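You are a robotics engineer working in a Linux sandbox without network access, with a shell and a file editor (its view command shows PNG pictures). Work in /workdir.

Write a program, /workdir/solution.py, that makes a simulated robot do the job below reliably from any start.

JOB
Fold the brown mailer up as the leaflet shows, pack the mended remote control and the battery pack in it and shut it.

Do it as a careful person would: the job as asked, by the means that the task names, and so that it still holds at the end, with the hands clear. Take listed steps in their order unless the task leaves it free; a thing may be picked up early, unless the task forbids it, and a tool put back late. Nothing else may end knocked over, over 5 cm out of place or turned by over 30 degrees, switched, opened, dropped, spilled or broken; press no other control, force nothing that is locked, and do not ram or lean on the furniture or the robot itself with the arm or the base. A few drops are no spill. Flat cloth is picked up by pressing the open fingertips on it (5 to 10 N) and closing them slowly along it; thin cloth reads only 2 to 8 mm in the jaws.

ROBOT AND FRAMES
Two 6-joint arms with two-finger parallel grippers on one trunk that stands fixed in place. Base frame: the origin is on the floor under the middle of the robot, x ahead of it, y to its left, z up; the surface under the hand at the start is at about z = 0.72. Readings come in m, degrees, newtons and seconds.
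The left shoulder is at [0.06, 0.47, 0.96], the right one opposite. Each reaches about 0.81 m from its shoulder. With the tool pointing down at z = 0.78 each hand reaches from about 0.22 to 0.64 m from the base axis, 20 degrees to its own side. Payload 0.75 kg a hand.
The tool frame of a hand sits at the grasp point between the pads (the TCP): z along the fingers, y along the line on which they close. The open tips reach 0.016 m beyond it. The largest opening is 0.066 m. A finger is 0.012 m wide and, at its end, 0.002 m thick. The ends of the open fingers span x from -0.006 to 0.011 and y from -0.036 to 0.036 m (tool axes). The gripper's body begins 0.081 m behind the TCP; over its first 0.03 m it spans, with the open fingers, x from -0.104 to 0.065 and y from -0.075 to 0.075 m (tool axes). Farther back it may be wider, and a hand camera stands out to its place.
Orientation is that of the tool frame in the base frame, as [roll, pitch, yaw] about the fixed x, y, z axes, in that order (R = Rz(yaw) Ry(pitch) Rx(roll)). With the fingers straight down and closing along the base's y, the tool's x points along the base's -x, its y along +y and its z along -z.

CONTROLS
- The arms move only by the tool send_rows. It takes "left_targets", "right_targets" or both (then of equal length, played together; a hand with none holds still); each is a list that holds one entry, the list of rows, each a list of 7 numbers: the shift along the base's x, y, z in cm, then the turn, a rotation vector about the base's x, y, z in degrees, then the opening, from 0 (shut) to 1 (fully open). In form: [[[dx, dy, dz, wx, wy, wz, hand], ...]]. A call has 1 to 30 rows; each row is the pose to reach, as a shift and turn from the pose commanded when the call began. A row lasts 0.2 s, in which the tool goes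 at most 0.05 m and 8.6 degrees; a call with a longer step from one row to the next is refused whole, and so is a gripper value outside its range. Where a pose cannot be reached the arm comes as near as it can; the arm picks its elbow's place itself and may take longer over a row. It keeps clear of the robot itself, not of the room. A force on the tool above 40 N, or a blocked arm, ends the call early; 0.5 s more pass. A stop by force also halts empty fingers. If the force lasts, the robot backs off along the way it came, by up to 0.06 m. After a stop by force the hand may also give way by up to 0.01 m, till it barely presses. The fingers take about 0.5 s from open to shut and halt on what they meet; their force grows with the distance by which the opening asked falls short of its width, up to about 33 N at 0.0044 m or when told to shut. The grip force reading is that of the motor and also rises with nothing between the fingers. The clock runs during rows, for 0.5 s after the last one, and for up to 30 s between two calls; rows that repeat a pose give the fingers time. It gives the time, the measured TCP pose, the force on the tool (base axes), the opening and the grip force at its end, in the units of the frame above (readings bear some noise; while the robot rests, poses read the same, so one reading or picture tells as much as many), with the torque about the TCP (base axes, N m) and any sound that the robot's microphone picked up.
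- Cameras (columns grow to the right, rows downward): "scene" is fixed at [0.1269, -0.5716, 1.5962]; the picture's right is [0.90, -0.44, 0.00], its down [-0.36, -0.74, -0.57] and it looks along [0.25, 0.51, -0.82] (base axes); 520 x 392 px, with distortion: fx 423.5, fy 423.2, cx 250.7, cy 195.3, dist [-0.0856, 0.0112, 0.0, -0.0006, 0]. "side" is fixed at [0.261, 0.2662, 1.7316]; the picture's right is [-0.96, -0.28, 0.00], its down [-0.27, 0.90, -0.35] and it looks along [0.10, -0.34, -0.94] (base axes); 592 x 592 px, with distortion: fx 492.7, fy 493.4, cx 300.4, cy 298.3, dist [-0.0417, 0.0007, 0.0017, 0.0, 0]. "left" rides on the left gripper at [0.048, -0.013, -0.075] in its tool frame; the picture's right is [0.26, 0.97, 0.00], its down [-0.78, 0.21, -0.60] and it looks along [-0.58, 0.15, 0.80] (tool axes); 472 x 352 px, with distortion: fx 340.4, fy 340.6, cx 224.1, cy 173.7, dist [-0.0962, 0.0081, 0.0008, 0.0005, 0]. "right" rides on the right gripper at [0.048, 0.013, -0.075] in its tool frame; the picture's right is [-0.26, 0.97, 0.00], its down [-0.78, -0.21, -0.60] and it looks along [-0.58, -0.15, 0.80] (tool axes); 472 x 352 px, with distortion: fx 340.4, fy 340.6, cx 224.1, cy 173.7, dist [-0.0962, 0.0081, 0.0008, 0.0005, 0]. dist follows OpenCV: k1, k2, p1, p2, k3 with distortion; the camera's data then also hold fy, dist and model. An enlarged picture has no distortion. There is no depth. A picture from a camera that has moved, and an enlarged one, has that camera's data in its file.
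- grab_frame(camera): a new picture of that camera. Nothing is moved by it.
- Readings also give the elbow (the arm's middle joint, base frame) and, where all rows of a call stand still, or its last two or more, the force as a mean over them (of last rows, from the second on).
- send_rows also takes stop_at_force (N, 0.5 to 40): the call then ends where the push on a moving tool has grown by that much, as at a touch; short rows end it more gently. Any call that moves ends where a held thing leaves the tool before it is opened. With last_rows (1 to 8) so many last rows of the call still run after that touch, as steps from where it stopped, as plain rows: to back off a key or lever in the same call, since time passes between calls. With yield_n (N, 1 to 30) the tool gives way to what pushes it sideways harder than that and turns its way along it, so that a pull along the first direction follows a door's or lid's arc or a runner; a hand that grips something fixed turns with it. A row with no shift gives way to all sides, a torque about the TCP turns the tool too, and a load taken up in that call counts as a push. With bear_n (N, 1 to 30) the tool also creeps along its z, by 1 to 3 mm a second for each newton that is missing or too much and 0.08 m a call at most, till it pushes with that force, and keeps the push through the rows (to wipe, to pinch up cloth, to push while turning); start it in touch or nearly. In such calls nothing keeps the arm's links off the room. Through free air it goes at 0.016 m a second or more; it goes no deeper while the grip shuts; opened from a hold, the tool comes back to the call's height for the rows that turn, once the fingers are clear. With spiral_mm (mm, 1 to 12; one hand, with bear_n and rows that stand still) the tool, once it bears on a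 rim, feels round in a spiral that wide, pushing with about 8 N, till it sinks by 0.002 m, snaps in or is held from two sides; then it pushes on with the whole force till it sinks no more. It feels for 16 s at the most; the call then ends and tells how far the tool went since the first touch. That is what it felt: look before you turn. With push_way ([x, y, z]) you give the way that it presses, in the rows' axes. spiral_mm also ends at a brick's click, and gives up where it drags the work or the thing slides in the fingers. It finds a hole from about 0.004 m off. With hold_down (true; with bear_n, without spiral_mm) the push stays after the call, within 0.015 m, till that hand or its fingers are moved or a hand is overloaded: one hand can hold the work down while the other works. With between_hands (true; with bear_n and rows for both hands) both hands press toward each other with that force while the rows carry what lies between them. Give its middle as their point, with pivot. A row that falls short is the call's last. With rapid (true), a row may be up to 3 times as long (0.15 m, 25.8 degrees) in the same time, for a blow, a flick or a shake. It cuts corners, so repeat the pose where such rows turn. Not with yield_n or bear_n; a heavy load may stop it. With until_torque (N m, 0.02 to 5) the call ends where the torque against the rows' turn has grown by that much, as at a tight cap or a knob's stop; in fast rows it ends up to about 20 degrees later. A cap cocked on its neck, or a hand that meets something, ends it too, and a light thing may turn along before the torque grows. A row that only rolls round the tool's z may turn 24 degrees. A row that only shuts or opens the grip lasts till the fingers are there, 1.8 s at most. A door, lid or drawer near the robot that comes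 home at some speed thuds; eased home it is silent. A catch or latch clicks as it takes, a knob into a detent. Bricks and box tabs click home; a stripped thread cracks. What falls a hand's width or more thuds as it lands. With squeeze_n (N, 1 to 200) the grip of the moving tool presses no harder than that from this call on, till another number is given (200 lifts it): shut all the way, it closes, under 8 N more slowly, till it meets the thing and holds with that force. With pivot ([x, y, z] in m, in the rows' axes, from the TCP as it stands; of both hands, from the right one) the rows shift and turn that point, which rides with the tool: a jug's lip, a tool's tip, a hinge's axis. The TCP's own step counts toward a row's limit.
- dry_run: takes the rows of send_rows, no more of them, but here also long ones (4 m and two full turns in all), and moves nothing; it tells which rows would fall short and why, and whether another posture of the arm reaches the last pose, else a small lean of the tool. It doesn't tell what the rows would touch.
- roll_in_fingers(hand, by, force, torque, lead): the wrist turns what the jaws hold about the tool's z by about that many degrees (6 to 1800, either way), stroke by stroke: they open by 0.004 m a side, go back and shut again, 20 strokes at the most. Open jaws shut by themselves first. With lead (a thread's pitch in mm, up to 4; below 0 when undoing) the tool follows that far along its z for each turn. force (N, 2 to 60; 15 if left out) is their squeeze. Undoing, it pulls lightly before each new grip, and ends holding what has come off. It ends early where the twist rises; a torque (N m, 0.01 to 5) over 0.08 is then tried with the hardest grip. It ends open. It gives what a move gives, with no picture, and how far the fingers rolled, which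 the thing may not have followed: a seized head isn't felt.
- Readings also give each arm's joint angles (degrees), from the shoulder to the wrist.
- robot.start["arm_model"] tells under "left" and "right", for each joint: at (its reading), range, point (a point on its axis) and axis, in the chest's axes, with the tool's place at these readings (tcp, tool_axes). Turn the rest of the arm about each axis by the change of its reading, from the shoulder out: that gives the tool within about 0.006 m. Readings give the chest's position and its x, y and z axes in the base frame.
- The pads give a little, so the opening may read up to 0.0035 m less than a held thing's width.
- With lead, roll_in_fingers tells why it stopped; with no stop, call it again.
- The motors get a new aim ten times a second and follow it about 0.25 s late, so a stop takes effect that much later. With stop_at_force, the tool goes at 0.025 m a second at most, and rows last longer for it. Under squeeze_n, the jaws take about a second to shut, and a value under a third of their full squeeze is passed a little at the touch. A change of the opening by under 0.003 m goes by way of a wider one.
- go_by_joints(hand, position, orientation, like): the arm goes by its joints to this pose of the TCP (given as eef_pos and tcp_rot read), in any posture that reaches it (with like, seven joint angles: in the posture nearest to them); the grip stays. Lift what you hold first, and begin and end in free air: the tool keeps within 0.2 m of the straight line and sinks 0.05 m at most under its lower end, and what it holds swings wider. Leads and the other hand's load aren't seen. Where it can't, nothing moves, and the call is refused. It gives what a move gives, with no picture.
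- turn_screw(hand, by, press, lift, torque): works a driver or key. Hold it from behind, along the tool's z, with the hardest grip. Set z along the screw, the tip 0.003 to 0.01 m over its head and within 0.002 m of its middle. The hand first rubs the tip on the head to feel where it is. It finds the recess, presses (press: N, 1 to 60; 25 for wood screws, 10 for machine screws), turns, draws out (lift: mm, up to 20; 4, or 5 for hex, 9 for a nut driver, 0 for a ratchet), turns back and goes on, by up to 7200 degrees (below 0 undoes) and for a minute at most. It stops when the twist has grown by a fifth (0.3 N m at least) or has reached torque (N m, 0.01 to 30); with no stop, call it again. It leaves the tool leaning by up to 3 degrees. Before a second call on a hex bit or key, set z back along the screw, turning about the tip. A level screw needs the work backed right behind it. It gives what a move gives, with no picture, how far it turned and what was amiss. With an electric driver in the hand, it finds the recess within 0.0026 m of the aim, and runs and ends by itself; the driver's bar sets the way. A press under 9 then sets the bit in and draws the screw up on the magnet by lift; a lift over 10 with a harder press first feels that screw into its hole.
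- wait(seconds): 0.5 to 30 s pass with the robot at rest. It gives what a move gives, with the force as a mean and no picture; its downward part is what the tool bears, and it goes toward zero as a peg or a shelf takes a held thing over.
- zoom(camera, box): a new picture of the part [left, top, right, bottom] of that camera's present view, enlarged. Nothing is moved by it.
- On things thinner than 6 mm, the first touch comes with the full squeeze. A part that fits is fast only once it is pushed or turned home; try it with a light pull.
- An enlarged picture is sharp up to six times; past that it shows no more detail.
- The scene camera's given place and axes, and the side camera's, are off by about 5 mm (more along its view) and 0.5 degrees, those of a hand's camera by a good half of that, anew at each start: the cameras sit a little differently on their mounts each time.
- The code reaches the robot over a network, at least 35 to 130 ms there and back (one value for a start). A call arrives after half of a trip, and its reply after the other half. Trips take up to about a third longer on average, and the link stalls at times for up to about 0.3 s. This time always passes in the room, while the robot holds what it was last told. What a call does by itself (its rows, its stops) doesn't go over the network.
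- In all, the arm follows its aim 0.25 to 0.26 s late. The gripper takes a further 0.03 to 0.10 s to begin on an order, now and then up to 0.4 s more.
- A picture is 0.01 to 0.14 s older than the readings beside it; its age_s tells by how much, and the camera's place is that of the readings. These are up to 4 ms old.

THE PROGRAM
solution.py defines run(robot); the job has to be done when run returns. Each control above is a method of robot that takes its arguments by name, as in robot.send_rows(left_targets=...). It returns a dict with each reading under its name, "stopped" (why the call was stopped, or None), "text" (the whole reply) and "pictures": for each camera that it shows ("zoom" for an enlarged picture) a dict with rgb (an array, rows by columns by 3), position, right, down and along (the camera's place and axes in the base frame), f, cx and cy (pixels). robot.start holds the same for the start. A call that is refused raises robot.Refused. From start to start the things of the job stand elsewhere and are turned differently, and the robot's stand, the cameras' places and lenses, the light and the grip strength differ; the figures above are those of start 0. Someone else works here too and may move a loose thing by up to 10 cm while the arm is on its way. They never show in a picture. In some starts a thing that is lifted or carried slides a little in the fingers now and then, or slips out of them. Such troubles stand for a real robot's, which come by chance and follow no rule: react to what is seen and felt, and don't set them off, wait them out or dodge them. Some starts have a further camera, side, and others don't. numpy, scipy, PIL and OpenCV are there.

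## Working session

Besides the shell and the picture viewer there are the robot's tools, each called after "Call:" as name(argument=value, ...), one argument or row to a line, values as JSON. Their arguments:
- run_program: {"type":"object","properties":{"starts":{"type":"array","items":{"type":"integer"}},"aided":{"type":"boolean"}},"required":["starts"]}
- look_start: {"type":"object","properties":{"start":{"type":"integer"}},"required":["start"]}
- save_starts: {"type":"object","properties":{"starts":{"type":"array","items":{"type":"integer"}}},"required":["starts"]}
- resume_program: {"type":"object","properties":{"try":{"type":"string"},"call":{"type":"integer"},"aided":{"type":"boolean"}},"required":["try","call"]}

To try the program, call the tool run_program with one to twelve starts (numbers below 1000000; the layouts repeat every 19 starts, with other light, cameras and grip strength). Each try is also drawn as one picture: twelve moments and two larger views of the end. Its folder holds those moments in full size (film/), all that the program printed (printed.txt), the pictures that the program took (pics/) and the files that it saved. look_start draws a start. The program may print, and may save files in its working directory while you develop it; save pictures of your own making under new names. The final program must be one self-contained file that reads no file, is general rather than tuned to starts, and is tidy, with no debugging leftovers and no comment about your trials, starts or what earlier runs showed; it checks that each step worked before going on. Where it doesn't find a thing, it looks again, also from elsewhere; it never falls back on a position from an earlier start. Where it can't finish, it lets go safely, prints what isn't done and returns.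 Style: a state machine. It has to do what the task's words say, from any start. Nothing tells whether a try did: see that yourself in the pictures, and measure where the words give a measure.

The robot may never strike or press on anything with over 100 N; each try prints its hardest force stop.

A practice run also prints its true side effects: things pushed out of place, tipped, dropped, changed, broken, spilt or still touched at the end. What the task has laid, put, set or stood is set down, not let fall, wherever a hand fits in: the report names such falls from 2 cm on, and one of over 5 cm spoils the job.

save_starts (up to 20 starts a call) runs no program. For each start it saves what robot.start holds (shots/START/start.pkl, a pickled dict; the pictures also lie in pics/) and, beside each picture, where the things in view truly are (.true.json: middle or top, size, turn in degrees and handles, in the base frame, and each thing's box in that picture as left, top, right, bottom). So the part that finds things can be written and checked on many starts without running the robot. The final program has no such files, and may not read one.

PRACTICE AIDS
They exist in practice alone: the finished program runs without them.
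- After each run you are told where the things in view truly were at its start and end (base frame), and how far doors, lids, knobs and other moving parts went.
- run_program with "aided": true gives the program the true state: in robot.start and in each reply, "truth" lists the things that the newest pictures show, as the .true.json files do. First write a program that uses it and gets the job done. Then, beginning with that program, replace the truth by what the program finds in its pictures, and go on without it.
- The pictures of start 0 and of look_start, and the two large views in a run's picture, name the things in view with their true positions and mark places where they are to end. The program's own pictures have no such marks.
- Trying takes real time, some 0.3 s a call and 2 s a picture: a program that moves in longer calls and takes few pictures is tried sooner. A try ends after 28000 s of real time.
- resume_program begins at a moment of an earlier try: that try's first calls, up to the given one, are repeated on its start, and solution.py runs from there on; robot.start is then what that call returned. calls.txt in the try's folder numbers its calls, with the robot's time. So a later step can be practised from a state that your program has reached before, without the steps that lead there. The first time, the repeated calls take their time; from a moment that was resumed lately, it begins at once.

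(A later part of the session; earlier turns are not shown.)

```bash
cd /workdir && sed -n 1,290p dev/prim.py
```

```text
V=lambda *a: np.array(a,float)
def drag(b,d,m,goal,press=7,mu=0.4,P=V(128,20,4.5),ax=stance(10,60,0)):
    m.put(*d.pose()); arms=(b.left,b.right)
    b.go(*[Stroke(a,m).fly(P+40*Z,ax,0).move(P+8*Z) for a in arms])
    b.play(*[Stroke(a,m).move(P,step=4).move(push=-press*Z) for a in arms])
    ws=[Stroke(a,m) for a in arms]; p0=np.array([*m.origin[:2],m.yaw]); n=int(max(np.linalg.norm(p0[:2]-goal[:2])/0.01,abs(p0[2]-goal[2])/3))+1
    for k in range(1,n+1):
        m.put(*(p0+(np.array(goal)-p0)*k/n))
        for w in ws: p,R=Stroke(w.arm,m).world(P,ax); w.to(p,R,push=press*(mu*unit(p-w.tip)-Z))
    b.play(*ws)
    for a in arms: d.st(a,m,'dragged')
    b.play(*[Stroke(a,m).move(push=0*Z).shift(5*Z).shift(V(40,0,60)) for a in arms]); print(d.angles()); m.put(*d.pose())
def park(b,m,arm): return Stroke(arm,m).fly(V(280,-20,150),stance(0,60,0))
def steps(b,d,ws,k,m=None,pic=None):
    rows=[w.rows for w in ws]
    for i in range(0,len(rows[0]),k):
        for w,r in zip(ws,rows): w.rows=r[i:i+k]; w.q=w.rows[-1][0]
        ok=b.play(*ws)
        if pic: pic()
        if m: d.st(ws[0].arm,m,'  %d'%i)
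        else: print('      ',[round(w.arm.opening*1000,1) for w in ws],d.angles())
        if not ok: return False
    return True
def onwall(a,x,r,sy=1,off=6):
    a=np.radians(a); return np.array([x,sy*(59+r*np.cos(a)+off*np.sin(a)),1.5+r*np.sin(a)-off*np.cos(a)])
def pinch3(b,d,m,P,E,n,ax,top=45,press=18,sq=9,tilt=-2.9,span=62.5,log=30):
    m.put(*d.pose())
    about=np.cross(-n,Z); low=5*abs(ax[2,0]); A=E+n*(span+1)+(3+low)*Z
    def pose(a,half): T=turn(about,a); return A-T@n*(half+1),T@ax
    p,Q=pose(tilt,33); out=[]
    def rec(t):
        w=Stroke(P,m); te=np.degrees(w.frame.T@log_turn(P.pose()[1]@w.R.T))*-P.side
        print('   %s op%.1f z%.1f te%.1f'%(t,P.opening*1000,w.local(P.pose()[0])[2],te@about),d.angles())
    b.go(Stroke(P,m).fly(p+40*Z,Q,1).move(p+7*Z),within=0.0007)
    b.play(Stroke(P,m).move(p,step=4).move(push=-press*Z)); rec('P')
    b.play(Stroke(P,m).move(*pose(tilt,31.5),grip=60/66).stay(),squeeze_n=sq); rec('S')
    u=Stroke(P,m)
    for a in np.arange(tilt+0.8,2,1): u.move(*pose(a,31),grip=52/66)
    for a in np.arange(5,top+1,5): u.move(*pose(a,31))
    steps(b,d,[u],log); ok=P.opening>0.054
    T=turn(about,top)
    b.play(Stroke(P,m).move(*pose(top,33),grip=1,push=-4*Z).stay().move(push=0*Z).shift(8*Z-3*n).shift(50*Z-10*n),squeeze_n=200); rec('off')
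    if P.lost: b.place(P,*P.pose())
    return ok
def hold(b,d,m,arm,P,ax,press=15,grip=0,other=None):
    P=P+(3+5*abs(ax[2,0]))*Z; b.go(Stroke(arm,m).fly(P+80*Z,ax,grip).move(P+8*Z),*([other] if other else []),within=0.003)
    b.play(Stroke(arm,m).move(P,step=4).move(push=-press*Z))
def unhold(b,m,arm): b.play(Stroke(arm,m).move(push=0*Z).shift(6*Z).shift(V(20,0,80)))
def nrm(a,sy=1): a=np.radians(a); return V(0,-sy*np.sin(a),np.cos(a))
def moment(a,rest,k=0.006): return k*max(0,min(a-rest,0.43*a+8))
def fork(t,x=62,r=193):
    el=np.interp(t,[12,25,40,60,80,100,120,140,160,176],[26,15,8,5,0,0,-8,-14,-23,-35]); lag=np.interp(t,[60,120,176],[0,15,0]); be=np.interp(t,[25,60],[-8,0])
    w=np.interp(t,[150,176],[28,18]); x=x+np.interp(t,[150,176],[0,5])
    Q=turn(X,t)@stance(be,el,-90+lag); u=Q[:,1]*np.sign(Q[:,1]@nrm(t))
    return dict(point=onwall(t,x,r,off=2+max(0,20*np.tan(np.radians(el-5))))+u*w/2,axes=Q,grip=w/66)
def mom(a,rest,top,My=0.25): return My*np.clip((a-rest)/max(14,top-rest),0,1)
def edgefork(t,x=25,deep=12):
    w=np.interp(t,[20,35,50],[66,40,26])
    p=onwall(t,x,61,-1,1.5)+V(0,1,-deep) if t<90 else onwall(t,x,61-deep,-1,1.5)
    return dict(point=p+V(0,w/2,0),grip=w/66)
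def onear(al,sy,e=43,z=13,off=6):
    a=np.radians(al); return np.array([95+e*np.cos(a)+off*np.sin(a),sy*(59-e*np.sin(a)+off*np.cos(a)),z])
def earpose(al,sy):
    be=np.interp(al,[0,45,90,125,160],[18,16,0,-8,-10] if sy>0 else [-8,-8,0,2,10]); el=np.interp(al,[45,90,125,160],[38,45,47,47] if sy>0 else [40,44,44,38])
    return dict(point=onear(al,sy,off=np.interp(al,[0,60,125,160],[9,5,5,7])),axes=stance(be,el,-90 if sy>0 else np.interp(al,[0,90],[-35,-90])))
def earn(al,sy): a=np.radians(al); return V(-np.sin(a),-sy*np.cos(a),0)
def ear(b,d,m,arm,sy,a0=-12,top=142,dwell=5,log=30):
    m.moving='back ear' if sy>0 else 'front ear'
    f=earpose(a0-10,sy); b.go(Stroke(arm,m).fly(f['point']+V(50,sy*5,45),f['axes'],0).move(f['point']+V(25,0,4)).move(f['point']),within=0.002)
    w=Stroke(arm,m)
    for al in np.linspace(a0,top,16): w.move(**earpose(al,sy),push=mom(al,a0,0,0.09)/0.043*earn(al,sy),degrees=15)
    steps(b,d,[w.stay(dwell)],log,m)
    w=Stroke(arm,m)
    for al in np.linspace(top-12,66,6): w.move(**earpose(al,sy),push=mom(al,78,top,0.09)/0.043*earn(al,sy),degrees=15)
    b.play(w.shift(V(30,0,15))); m.angles[m.moving,-arm.side]=78; m.moving=''; d.st(arm,m,'ear')
def chain(o,t,i,r,off):
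    a=np.radians([o,o+t,o+t+i]); L=V(61.2,6.7,r); return V(98.2+L@np.cos(a)+off*np.sin(a[2]),0,1.5+L@np.sin(a)-off*np.cos(a[2]))
def upright(b,d,m,arm,f0,b0):
    m.moving='front'; ax=stance(0,58,0); p=onwall(f0,25,49,-1,1.5)
    def ef(t,w=30): return dict(point=onwall(t,25,49,-1,1.5)+V(0,w/2-max(0,12/np.tan(np.radians(t))),0),grip=w/66)
    p=ef(f0-8,44)['point']; b.go(Stroke(arm,m).shift(V(20,0,70)).fly(p+V(30,0,70),ax,44/66).move(p),within=0.002)
    w=Stroke(arm,m)
    for t in np.linspace(f0,95,6): w.move(**ef(t),push=2*Y)
    b.play(w.stay(8)); d.st(arm,m,'front in')
    b.play(Stroke(arm,m).move(**ef(75,36),push=0*Z).shift(V(25,0,60))); m.angles['front']=84; d.st(arm,m,'front off')
    m.moving='back'; ax=stance(26,30,-80); p=onwall(b0-6,78,42,1,8)
    b.go(Stroke(arm,m).move(V(170,-10,110)).fly(V(200,110,75),ax,0).move(p+V(50,22,15)).move(p),within=0.002)
    w=Stroke(arm,m)
    for t in np.linspace(b0,96,4): w.move(onwall(t,78,42,1,6),push=-2*Y)
    b.play(w.stay(8)); d.st(arm,m,'back in'); d.grab('scene')
    b.play(Stroke(arm,m).move(p,push=0*Z).move(p+V(50,22,15)).move(V(200,110,75))); m.angles['back']=84; m.moving=''; d.st(arm,m,'back off')
def pair(u,v): n=max(len(u.rows),len(v.rows)); u.stay(n-len(u.rows)); v.stay(n-len(v.rows))
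def align(a,b):
    c=np.cross(unit(a),unit(b)); s=np.linalg.norm(c); return spin(c/s*np.arctan2(s,unit(a)@unit(b))) if s>1e-9 else np.eye(3)
LEAN=8
def both(b,d,m,arms,T,us,k=30):
    ws=[Stroke(a,m) for a in arms]
    for u in us:
        for w in ws: w.move(**sidepose(T,u),degrees=15)
        n=max(len(w.rows) for w in ws)
        for w in ws: w.stay(n-len(w.rows))
    return steps(b,d,ws,k,m)
def pinchD(b,d,m,P,beta=33,top=52,press=22,sq=16,tilt=-2.9,k=0.5,log=30,gap=3,yaw=2.0):
    m.put(*d.pose()); be=np.radians(beta); n=V(-np.sin(be),np.cos(be),0); wd=V(np.cos(be),np.sin(be),0)
    A=V(154,-55.2-gap+67*n[1]-5*wd[1],3); ax=turn(np.cross(-n,Z),tilt)@tool_axes(-Z,n)
    if ax[:,0]@wd>0: ax=ax@np.diag([-1,-1,1])
    c=turn(np.cross(-n,Z),tilt)@n; span=67-gap/n[1]; B0=A-c*span+5*wd; H=V(159.4,0,1.5)
    def pose(t,half=None):
        B=H+turn(-Y,t)@(B0-H); T=turn(-Y,k*t); At=A+5*abs((T@wd)[2])*Z; T=align(T@(B0-A),B-At)@T
        T=turn(T@Z,yaw*np.interp(t,[0,6,35,50],[0,1,1,0.3]))@T
        half=(np.linalg.norm(B-At)-1.2)/2 if half is None else half
        return At-T@c*(half+1),T@ax
    p,Q=pose(0,33)
    b.go(Stroke(P,m).fly(p+40*Z,Q,1).move(p+7*Z),within=0.0007)
    b.play(Stroke(P,m).move(p,step=4).move(push=-press*Z))
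    b.play(Stroke(P,m).move(*pose(0),grip=59/66).stay(),squeeze_n=sq)
    u=Stroke(P,m)
    for a in np.arange(1.5,10,2): u.move(*pose(a),grip=48/66)
    for a in np.arange(16,top+1,6): u.move(*pose(a))
    steps(b,d,[u],log); ok=P.opening>0.052
    b.play(Stroke(P,m).move(*pose(top,33),grip=1,push=-4*Z).stay().move(push=0*Z).shift(8*Z-3*n).shift(50*Z-10*n-10*X),squeeze_n=200); print('pinchD',ok,d.angles())
    if P.lost: b.place(P,*P.pose())
    return ok
def back1(b,d,m,L,R,r0,goal=V(0.39,0,-90)):
    m.put(*d.pose()); H=V(-25,-20,3); HA=stance(10,48,-90); m.moving='flap,lid,back,wing'
    hold(b,d,m,L,H-3*Z,HA,press=17); m.put(*d.pose())
    f=fork(r0-1); p=f['point']-4*Z
    b.go(Stroke(R,m).fly(p+V(45,0,70),f['axes'],28/66).move(p+V(36,0,4)))
    w=Stroke(R,m).move(p,step=12)
    for t in np.arange(16,107,6): w.move(**fork(t),push=moment(t,12,0.004)/193*1000*nrm(t),degrees=12)
    for t in (94,82,72,62): w.move(**fork(t),push=moment(t,46,0.004)/193*1000*nrm(t),degrees=15)
    b.play(w); d.st(R,m,'up')
    u,v=Stroke(L,m),Stroke(R,m); p0=np.array([*m.origin[:2],m.yaw]); n=8
    for k in range(1,n+1):
        m.put(*(p0+(goal-p0)*k/n)); p,Q=Stroke(L,m).world(H,HA); u.to(p,Q,push=10*(0.4*unit(p-u.tip)-Z))
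        f=fork(62); v.to(*Stroke(R,m).world(f['point'],f['axes']))
    b.play(u,v)
    b.play(Stroke(L,m).move(push=-10*Z),Stroke(R,m).move(**fork(46),push=0*Z,degrees=10).shift(V(50,0,0),grip=0.6).shift(V(30,0,0)).move(V(170,80,150)))
    b.play(Stroke(L,m).move(push=0*Z).shift(6*Z).shift(V(20,0,80)).shift(V(130,0,20))); m.angles.update(back=45,lid=5); m.moving=''; print('back1',d.angles())
def front(b,d,m,L,R,r0,F=10):
    m.put(*d.pose()); ax=stance(0,58,0); p=edgefork(r0)['point']-6*Y; p[2]=max(p[2],8); m.moving='front'
    hold(b,d,m,L,V(22,5,0),stance(15,58,30),press=16,other=Stroke(R,m).fly(p+V(60,0,60),ax,1)); m.put(*d.pose())
    b.go(Stroke(R,m).move(p))
    def force(t,r0,top): a=np.radians(t); return mom(t,r0,top,0.3)/55*1000*(nrm(t,-1)+np.interp(t,[0,90,100,115,150],[0.5,0,0,0.8,0.1])*V(0,np.cos(a),-np.sin(a)))
    w=Stroke(R,m).move(**edgefork(r0),push=3*Y)
    for t in np.linspace(r0+5,112,14): w.move(**edgefork(t),push=force(t,r0,45))
    b.play(w); d.st(R,m,112)
    b.play(Stroke(L,m).move(push=0*Z).shift(6*Z).shift(V(45,15,75)).shift(V(70,0,10))); d.st(R,m,112)
    w=Stroke(R,m)
    for t in np.linspace(118,150,6): w.move(**edgefork(t),push=force(t,r0,45))
    b.play(w.move(push=F*unit(V(0,0.3,-1))).stay(10)); d.st(R,m,'press')
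    w=Stroke(R,m)
    for t in np.linspace(146,104,6): w.move(**edgefork(t),push=mom(t,88,150)/49*1000*unit(V(0,0.3,-1)))
    b.play(w.move(onwall(84,25,49,-1,1.5)+V(0,8,3),grip=44/66,push=0*Z).shift(V(20,0,50)).shift(V(80,0,30))); m.angles['front']=86; m.moving=''; print('front',d.angles())
def back2(b,d,m,L,R,r0,F=11):
    m.put(*d.pose()); f=fork(r0); p=f['point']-4*nrm(r0)
    hold(b,d,m,L,V(154,0,0),stance(0,46,0),press=18,grip=1,other=Stroke(R,m).fly(V(220,100,170),f['axes'],0.6)); m.put(*d.pose())
    b.go(Stroke(R,m).move(p+V(45,0,0))); m.moving='flap,lid,back,wing'
    w=Stroke(R,m).move(p,step=15)
    for t in np.linspace(r0+8,140,13): w.move(**fork(t),push=mom(t,r0,95,0.3)/193*1000*nrm(t),degrees=15)
    b.play(w); d.st(R,m,'over'); m.put(*d.pose())
    ax=stance(28,50,0)
    b.play(Stroke(L,m).move(push=0*Z).shift(6*Z).shift(V(30,20,60),grip=0).move(V(150,75,90),ax).move(onwall(128,25,48,off=30)).move(onwall(128,25,48,off=10))); d.st(L,m,'above')
    u,v=Stroke(L,m),Stroke(R,m)
    for t in np.linspace(130,152,5):
        u.move(onwall(t,25,48,off=5.5),push=0.3/48*1000*(nrm(t)-2*Z)/3,degrees=15); v.move(**fork(min(t+6,151)),push=0*Z,degrees=15); pair(u,v)
    u.move(push=F*unit(V(0,-0.05,-1))).stay(2); b.play(u,v); b.take(b.robot.wait(seconds=9)); d.st(L,m,'press')
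    u,v=Stroke(L,m),Stroke(R,m)
    u.move(onwall(148,25,48,off=6),push=-5*Z).move(onwall(140,25,48,off=12),push=0*Z).move(onwall(130,25,48,off=40)).move(V(120,110,110)); v.move(**fork(150)).move(**fork(146)).move(**fork(140))
    b.play(u,v)
    w=Stroke(R,m)
    for t in np.linspace(132,90,6): w.move(**fork(t),push=mom(t,88,150)/193*1000*nrm(t),degrees=15)
    b.play(w.shift(V(50,0,0),grip=0.8).shift(V(60,0,0))); m.angles.update(back=86,lid=8); m.moving=''; d.st(R,m,'back')
def pinch(b,d,m,P,kind,press=24,sq=14,tilt=-2.5,log=30,top=46):
    m.put(*d.pose())
    if kind=='side':
        be=np.radians(33); n=V(-np.sin(be),np.cos(be),0); A=V(154,-4.7,3); ax=tool_axes(-Z,n); wd=V(n[1],-n[0],0)
        if ax[:,0]@wd>0: ax=ax@np.diag([-1,-1,1])
        H,axis,corner,k,yaw,top=V(159.4,0,1.5),-Y,5*wd,0.5,2.0,top+4
    elif kind=='back':
        T=turn(Z,-4); n=T@-Y; ax=T@stance(0,95,0); A=V(107,117.2,3)+63.5*n; H,axis,corner,k,yaw=V(0,59,1.5),X,0*X,1,0
    else:
        n=Y; ax=stance(0,80,0); A=V(70,-120,3)+63.5*n; H,axis,corner,k,yaw=V(0,-59,1.5),-X,0*X,1,0
    T0=turn(np.cross(-n,Z),tilt); c=T0@n; ax=T0@ax
    def pose(t,half):
        B0=A-c*(2*half+3)+corner; B=H+turn(axis,t)@(B0-H); T=turn(axis,k*t); At=A+5*abs((T@ax)[2,0])*Z; T=align(T@(B0-A),B-A-(At-A)*(k<1))@T
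        T=turn(T@Z,yaw*np.interp(t,[0,6,35,50],[0,1,1,0.3]))@T
        return At-T@c*(half+1-(np.linalg.norm(B0-A)-np.linalg.norm(B-A))/2),T@ax
    p,Q=pose(0,33)
    b.go(Stroke(P,m).fly(p+40*Z,Q,1).move(p+7*Z),within=0.0007)
    b.play(Stroke(P,m).move(p,step=4).move(push=-press*Z))
    b.play(Stroke(P,m).move(*pose(0,31),grip=60/66).stay().move(*pose(0,30),grip=45/66).stay(2),squeeze_n=sq); o0=P.opening*1000; ok=o0>54; ops=[o0]
    if ok:
        for angles,f in (((1.5,3.5,6,9,13),14),((18,23,28),12),(np.linspace(34,top,3),9)) if kind=='back' else (((1.5,3.5,6,9,14,20,26),13 if kind=='side' else 10),(np.linspace(32,top,4),12 if kind=='side' else 8)):
            u=Stroke(P,m)
            for a in angles: u.move(*pose(a,o0/2),degrees=8)
            b.play(u,squeeze_n=f); print('    %.1f'%(P.opening*1000),d.angles())
        ok=P.opening*1000>o0-8
    else: top=0
    o1=P.opening*1000; p,Q=pose(top,o0/2)
    b.play(Stroke(P,m).move(p-Q[:,1]*np.sign(Q[:,1]@n)*(33-o1/2),Q,grip=1,push=-4*Z).stay().move(push=0*Z).shift(8*Z-3*n).shift(50*Z-10*n-10*X*(kind=='side')),squeeze_n=200); print('pinch',kind,ok,'%.1f %.1f'%(o0,o1),d.angles())
    if P.lost: b.place(P,*P.pose())
    return ok
def front(b,d,m,L,R,r0,F=10):
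    m.put(*d.pose()); ax=stance(0,58,0); p=edgefork(r0)['point']-6*Y; p[2]=max(p[2],8); m.moving='front'; HA=stance(15,58,30)
    hold(b,d,m,L,V(22,0,0),HA,press=16,other=Stroke(R,m).fly(p+V(60,0,60),ax,1)); m.put(*d.pose())
    b.go(Stroke(R,m).move(p))
    def stroke(w,angles,r0,top):
        for t in angles:
            a=np.radians(t); w.move(**edgefork(t),push=mom(t,r0,top,0.3)/55*1000*nrm(t,-1)+3*max(0,np.cos(a))*V(0,np.cos(a),-np.sin(a)))
        return w
    w=stroke(Stroke(R,m).move(**edgefork(r0),push=3*Y),np.linspace(r0+5,100,12),r0,45)
    stroke(w,(85,70,55),48,100); w.move(edgefork(48)['point']-4*Y,push=0*Z); b.play(w)
    H=V(18,28,5.5); b.play(Stroke(L,m).move(push=0*Z).shift(8*Z).move(H+8*Z).stay().move(H,step=4).move(push=-15*Z))
    b.play(stroke(Stroke(R,m),np.linspace(48,150,13),48,100).move(push=F*unit(V(0,0.3,-1))).stay(2)); b.take(b.robot.wait(seconds=9)); d.st(R,m,150)
    w=stroke(Stroke(R,m),np.linspace(144,90,6),88,150)
    b.play(w.shift(-10*Y,push=0*Z).shift(V(20,0,50)).shift(V(80,0,30))); m.angles['front']=86; m.moving=''
    b.play(Stroke(L,m).move(push=0*Z).shift(6*Z).shift(V(20,0,80)).move(V(156,0,120))); print('front',d.angles())
def fork(t,x=62,r=193):
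    el=np.interp(t,[6,12,25,40,60,80,100,120,140,160,176],[35,26,15,8,5,0,0,-8,-14,-23,-35]); lag=np.interp(t,[60,120,176],[0,15,0]); be=np.interp(t,[25,60],[-8,0])
    w=np.interp(t,[6,14,150,176],[40,28,28,18]); x=x+np.interp(t,[150,176],[0,5])
    Q=turn(X,t)@stance(be,el,-90+lag); u=Q[:,1]*np.sign(Q[:,1]@nrm(t))
    return dict(point=onwall(t,x,r,off=2+max(0,20*np.tan(np.radians(el-5))))+u*w/2,axes=Q,grip=w/66)
def backH(b,d,m,L,R,press=22,tilt=-2.5,top=11,goal=V(0.385,0,-90)):
    m.put(*d.pose()); m.moving='flap,lid,back,wing'
    T=turn(Z,-4); n=T@-Y; T0=turn(np.cross(-n,Z),tilt); c=T0@n; ax=T0@T@stance(0,92,0); A=V(105,117.4,3)+63.5*n
    def pose(t,half): T=turn(np.cross(-n,Z),t); return A+5*abs(ax[2,0])*Z-T@c*(half+1),T@ax
    p,Q=pose(0,33); f=fork(5.5)
    b.go(Stroke(L,m).fly(p+40*Z,Q,1).move(p+7*Z),Stroke(R,m).fly(f['point']+V(45,0,50),f['axes'],f['grip']).move(f['point']+V(34,0,0)),within=0.0007)
    b.play(Stroke(L,m).move(p,step=4).move(push=-press*Z))
    b.play(Stroke(L,m).move(*pose(0,31),grip=60/66).stay().move(*pose(0,30),grip=45/66).stay(2),squeeze_n=13); o0=L.opening*1000; print('closed',o0,d.angles())
    u,v=Stroke(L,m),Stroke(R,m)
    for a in (2,5,8,top): u.move(*pose(a,o0/2))
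    v.stay(5).move(f['point'],step=17).move(**fork(9),degrees=10).move(**fork(13),degrees=10)
    b.play(u,v); print('in',L.opening*1000,d.angles())
    p,Q=pose(top,33); H=V(-25,-20,3); HA=stance(10,48,-90)
    b.play(Stroke(L,m).move(p,Q,grip=1,push=-4*Z).stay().move(push=0*Z).shift(12*Z-3*n).shift(50*Z-30*n),squeeze_n=200); print('off',d.angles())
    if L.lost: b.place(L,*L.pose())
    m.put(*d.pose()); hold(b,d,m,L,H-3*Z,HA,press=17); m.put(*d.pose()); d.grab('scene')
    w=Stroke(R,m)
    for t in np.arange(16,107,6): w.move(**fork(t),push=moment(t+6,0,0.005)/193*1000*nrm(t),degrees=12)
    for t in (94,82,72,62): w.move(**fork(t),push=moment(t,46,0.004)/193*1000*nrm(t),degrees=15)
    b.play(w); d.st(R,m,'up')
    if d.ang()['back']<40 and type(b.robot).__name__!='Rb': raise Trouble('back')
    u,v=Stroke(L,m),Stroke(R,m); p0=np.array([*m.origin[:2],m.yaw]); n=8
    for k in range(1,n+1):
        m.put(*(p0+(goal-p0)*k/n)); p,Q=Stroke(L,m).world(H,HA); u.to(p,Q,push=10*(0.4*unit(p-u.tip)-Z))
        f=fork(62); v.to(*Stroke(R,m).world(f['point'],f['axes']))
    b.play(u,v)
    b.play(Stroke(L,m).move(push=-10*Z),Stroke(R,m).move(**fork(46),push=0*Z,degrees=10).shift(V(50,0,0),grip=0.6).shift(V(30,0,0)).move(V(170,80,150)))
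    b.play(Stroke(L,m).move(push=0*Z).shift(6*Z).shift(V(20,0,80)).shift(V(130,0,20))); m.angles.update(back=45,lid=5); m.moving=''; print('back1',d.angles())
def earpose(al,sy):
    be=np.interp(al,[0,45,90,125,160],[16,9,0,-8,-10] if sy>0 else [-8,-8,0,2,10]); el=np.interp(al,[0,45,90,125,160],[40,44,47,47,47] if sy>0 else [40,42,44,44,38])
    return dict(point=onear(al,sy,off=np.interp(al,[0,60,125,160],[9,5,5,7])),axes=stance(be,el,-90 if sy>0 else np.interp(al,[0,90],[-35,-90])))
def sidepose(T,u,y=-6):
    o,t,i,r,el,Ax,Fx,Fz=[np.interp(u,np.arange(len(T)),c) for c in T.T]; phi=o+t+i; deep=58.4-r
    ax=turn(X,np.interp(phi,[40,110],[0,LEAN]))@turn(Z,np.interp(phi,[60,140],[-8,0]))@stance(0,el,-90); e=np.radians(el); down=V(np.sin(e),0,-np.cos(e))
    B=chain(o,t,i,58.4,1.5)+V(2.2+deep*np.tan(np.radians(el-65)),0,-deep) if phi<103 else chain(o,t,i,r,np.interp(phi,[103,180,225,270],[3.7,2.5,2,1.5]))
    w=np.clip((Ax-B[0])/down[0],0,66)
    return dict(point=B+down*w/2+y*Y,axes=ax,grip=w/66,push=V(Fx,0,Fz))
SIDE3=np.array([(0,14,0,45,78,0,-3,0),(12,20,0,45,78,0,-3,1),(27,26,0,45,76,0,-2.5,0.5),(42,36,0,45,74,0,-2,0),(46,68,0,45,72,150,-2.3,-1),(50,100,0,45,70,147,-1.5,-2.3),
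 (65,100,0,45,70,133,-1.3,-2.5),(80,96,0,45,72,118,-1,-2.7),(88,93,4,45,76,106,-1,-3.5),(90,92,25,45,82,102,-1,-4),(90,91,50,45,87,100.5,-1,-4),(90,90,72,45,90,100,-1,-4),(90,90,90,45,90,99.7,0,-5)],float)
def only(d,*keys):
    if not hasattr(d,'angles0'): d.angles0=d.angles
    d.angles=lambda:' '.join(w for w in d.angles0().split() if w.split('=')[0].split('~')[0] in keys or not keys or w[0] in 'z' or w[0].isdigit() and len(w)==5)
def tries(b,d,m,P,kind,key):
    for k in range(3):
        pinch(b,d,m,P,kind,tilt=(-2.5,-3.2,-2.0)[k])
        if d.ang()[key]>9 or type(b.robot).__name__=='Rb': return
    raise Trouble('pinch')
SIDE4=np.array([(0,14,0,45,78,0,-2,0),(2,27,6,45,78,0,-2.5,0),(14,36,10,45,78,0,-2.5,0),(31,43,13,45,76,0,-2,0),(50,44,13,45,74,170,-1.8,0),(66,47,13,45,72,160,-1.8,-0.7),(72,64,13,45,70,140,-1.5,-2),(76,84,12,45,70,130,-1,-2.7),
 (85,92,12,45,72,116,-1,-3),(90,92,25,45,80,104,-1,-3.5),(90,92,50,45,87,101,-1,-4),(90,91,70,45,90,100,-1,-4),(90,86,94,45,90,99.7,0,-5)],float)
def tippose(Bx,Bz,el,w,Fx,Fz,lean,y=-6):
    ax=turn(X,lean)@turn(Z,-8+lean)@stance(0,el,np.interp(Bx,[110,180],[-90,-78])); e=np.radians(el)
    return dict(point=V(Bx,y,Bz)+V(np.sin(e),0,-np.cos(e))*w/2,axes=ax,grip=w/66,push=V(Fx,0,Fz))
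def rollrow(o,t,i,r,el,Ax,Fx,Fz):
    B=chain(o,t,i,r,np.interp(o+t+i,[103,180,225,270],[3.7,2.5,2,1.5]))
    return (B[0],B[2],el,np.clip((Ax-B[0])/np.sin(np.radians(el)),0,66),Fx,Fz,LEAN)
RAISE=np.array([(229,4,58,0,0,0,0),(214,15,58,0,-2.5,0,0),(192,28,58,0,-2.5,0,0),(170,40,58,0,-3.5,0,0),(157,48,58,0,-4,0,2),(143,60,60,0,-3,0,4),(124,69,62,0,-2.2,0,6),(104,73,64,0,-2.2,0,8)],float)
ROLL=np.array([(192,82,72,66,0,0,4),(152,99,72,66,-0.7,0,6),(117,108,72,66,-1,0,8)]+[rollrow(*r) for r in [(77,40,9,45,72,170,-1.6,-1),(82,58,11,45,72,150,-1.4,-2),(87,78,12,45,72,130,-1,-2.7),(89,91,13,45,74,110,-1,-3),
 (90,92,30,45,81,103,-1,-3.5),(90,92,50,45,87,101,-1,-4),(90,91,70,45,90,100,-1,-4),(90,86,94,45,90,99.7,0,-5)]],float)
def table(b,d,m,arms,T,u0,u1,per=3,log=True):
    ws=[Stroke(a,m) for a in arms]
    for u in np.linspace(u0,u1,int(abs(u1-u0)*per)+1)[1:]:
        for w in ws: w.move(**tippose(*[np.interp(u,np.arange(len(T)),c) for c in T.T]),degrees=15)
        pair(*ws)
    ok=b.play(*ws)
    if log: d.st(arms[0],m,'%4.1f'%u1)
    return ok
def raise_sides(b,d,m,L,R):
```

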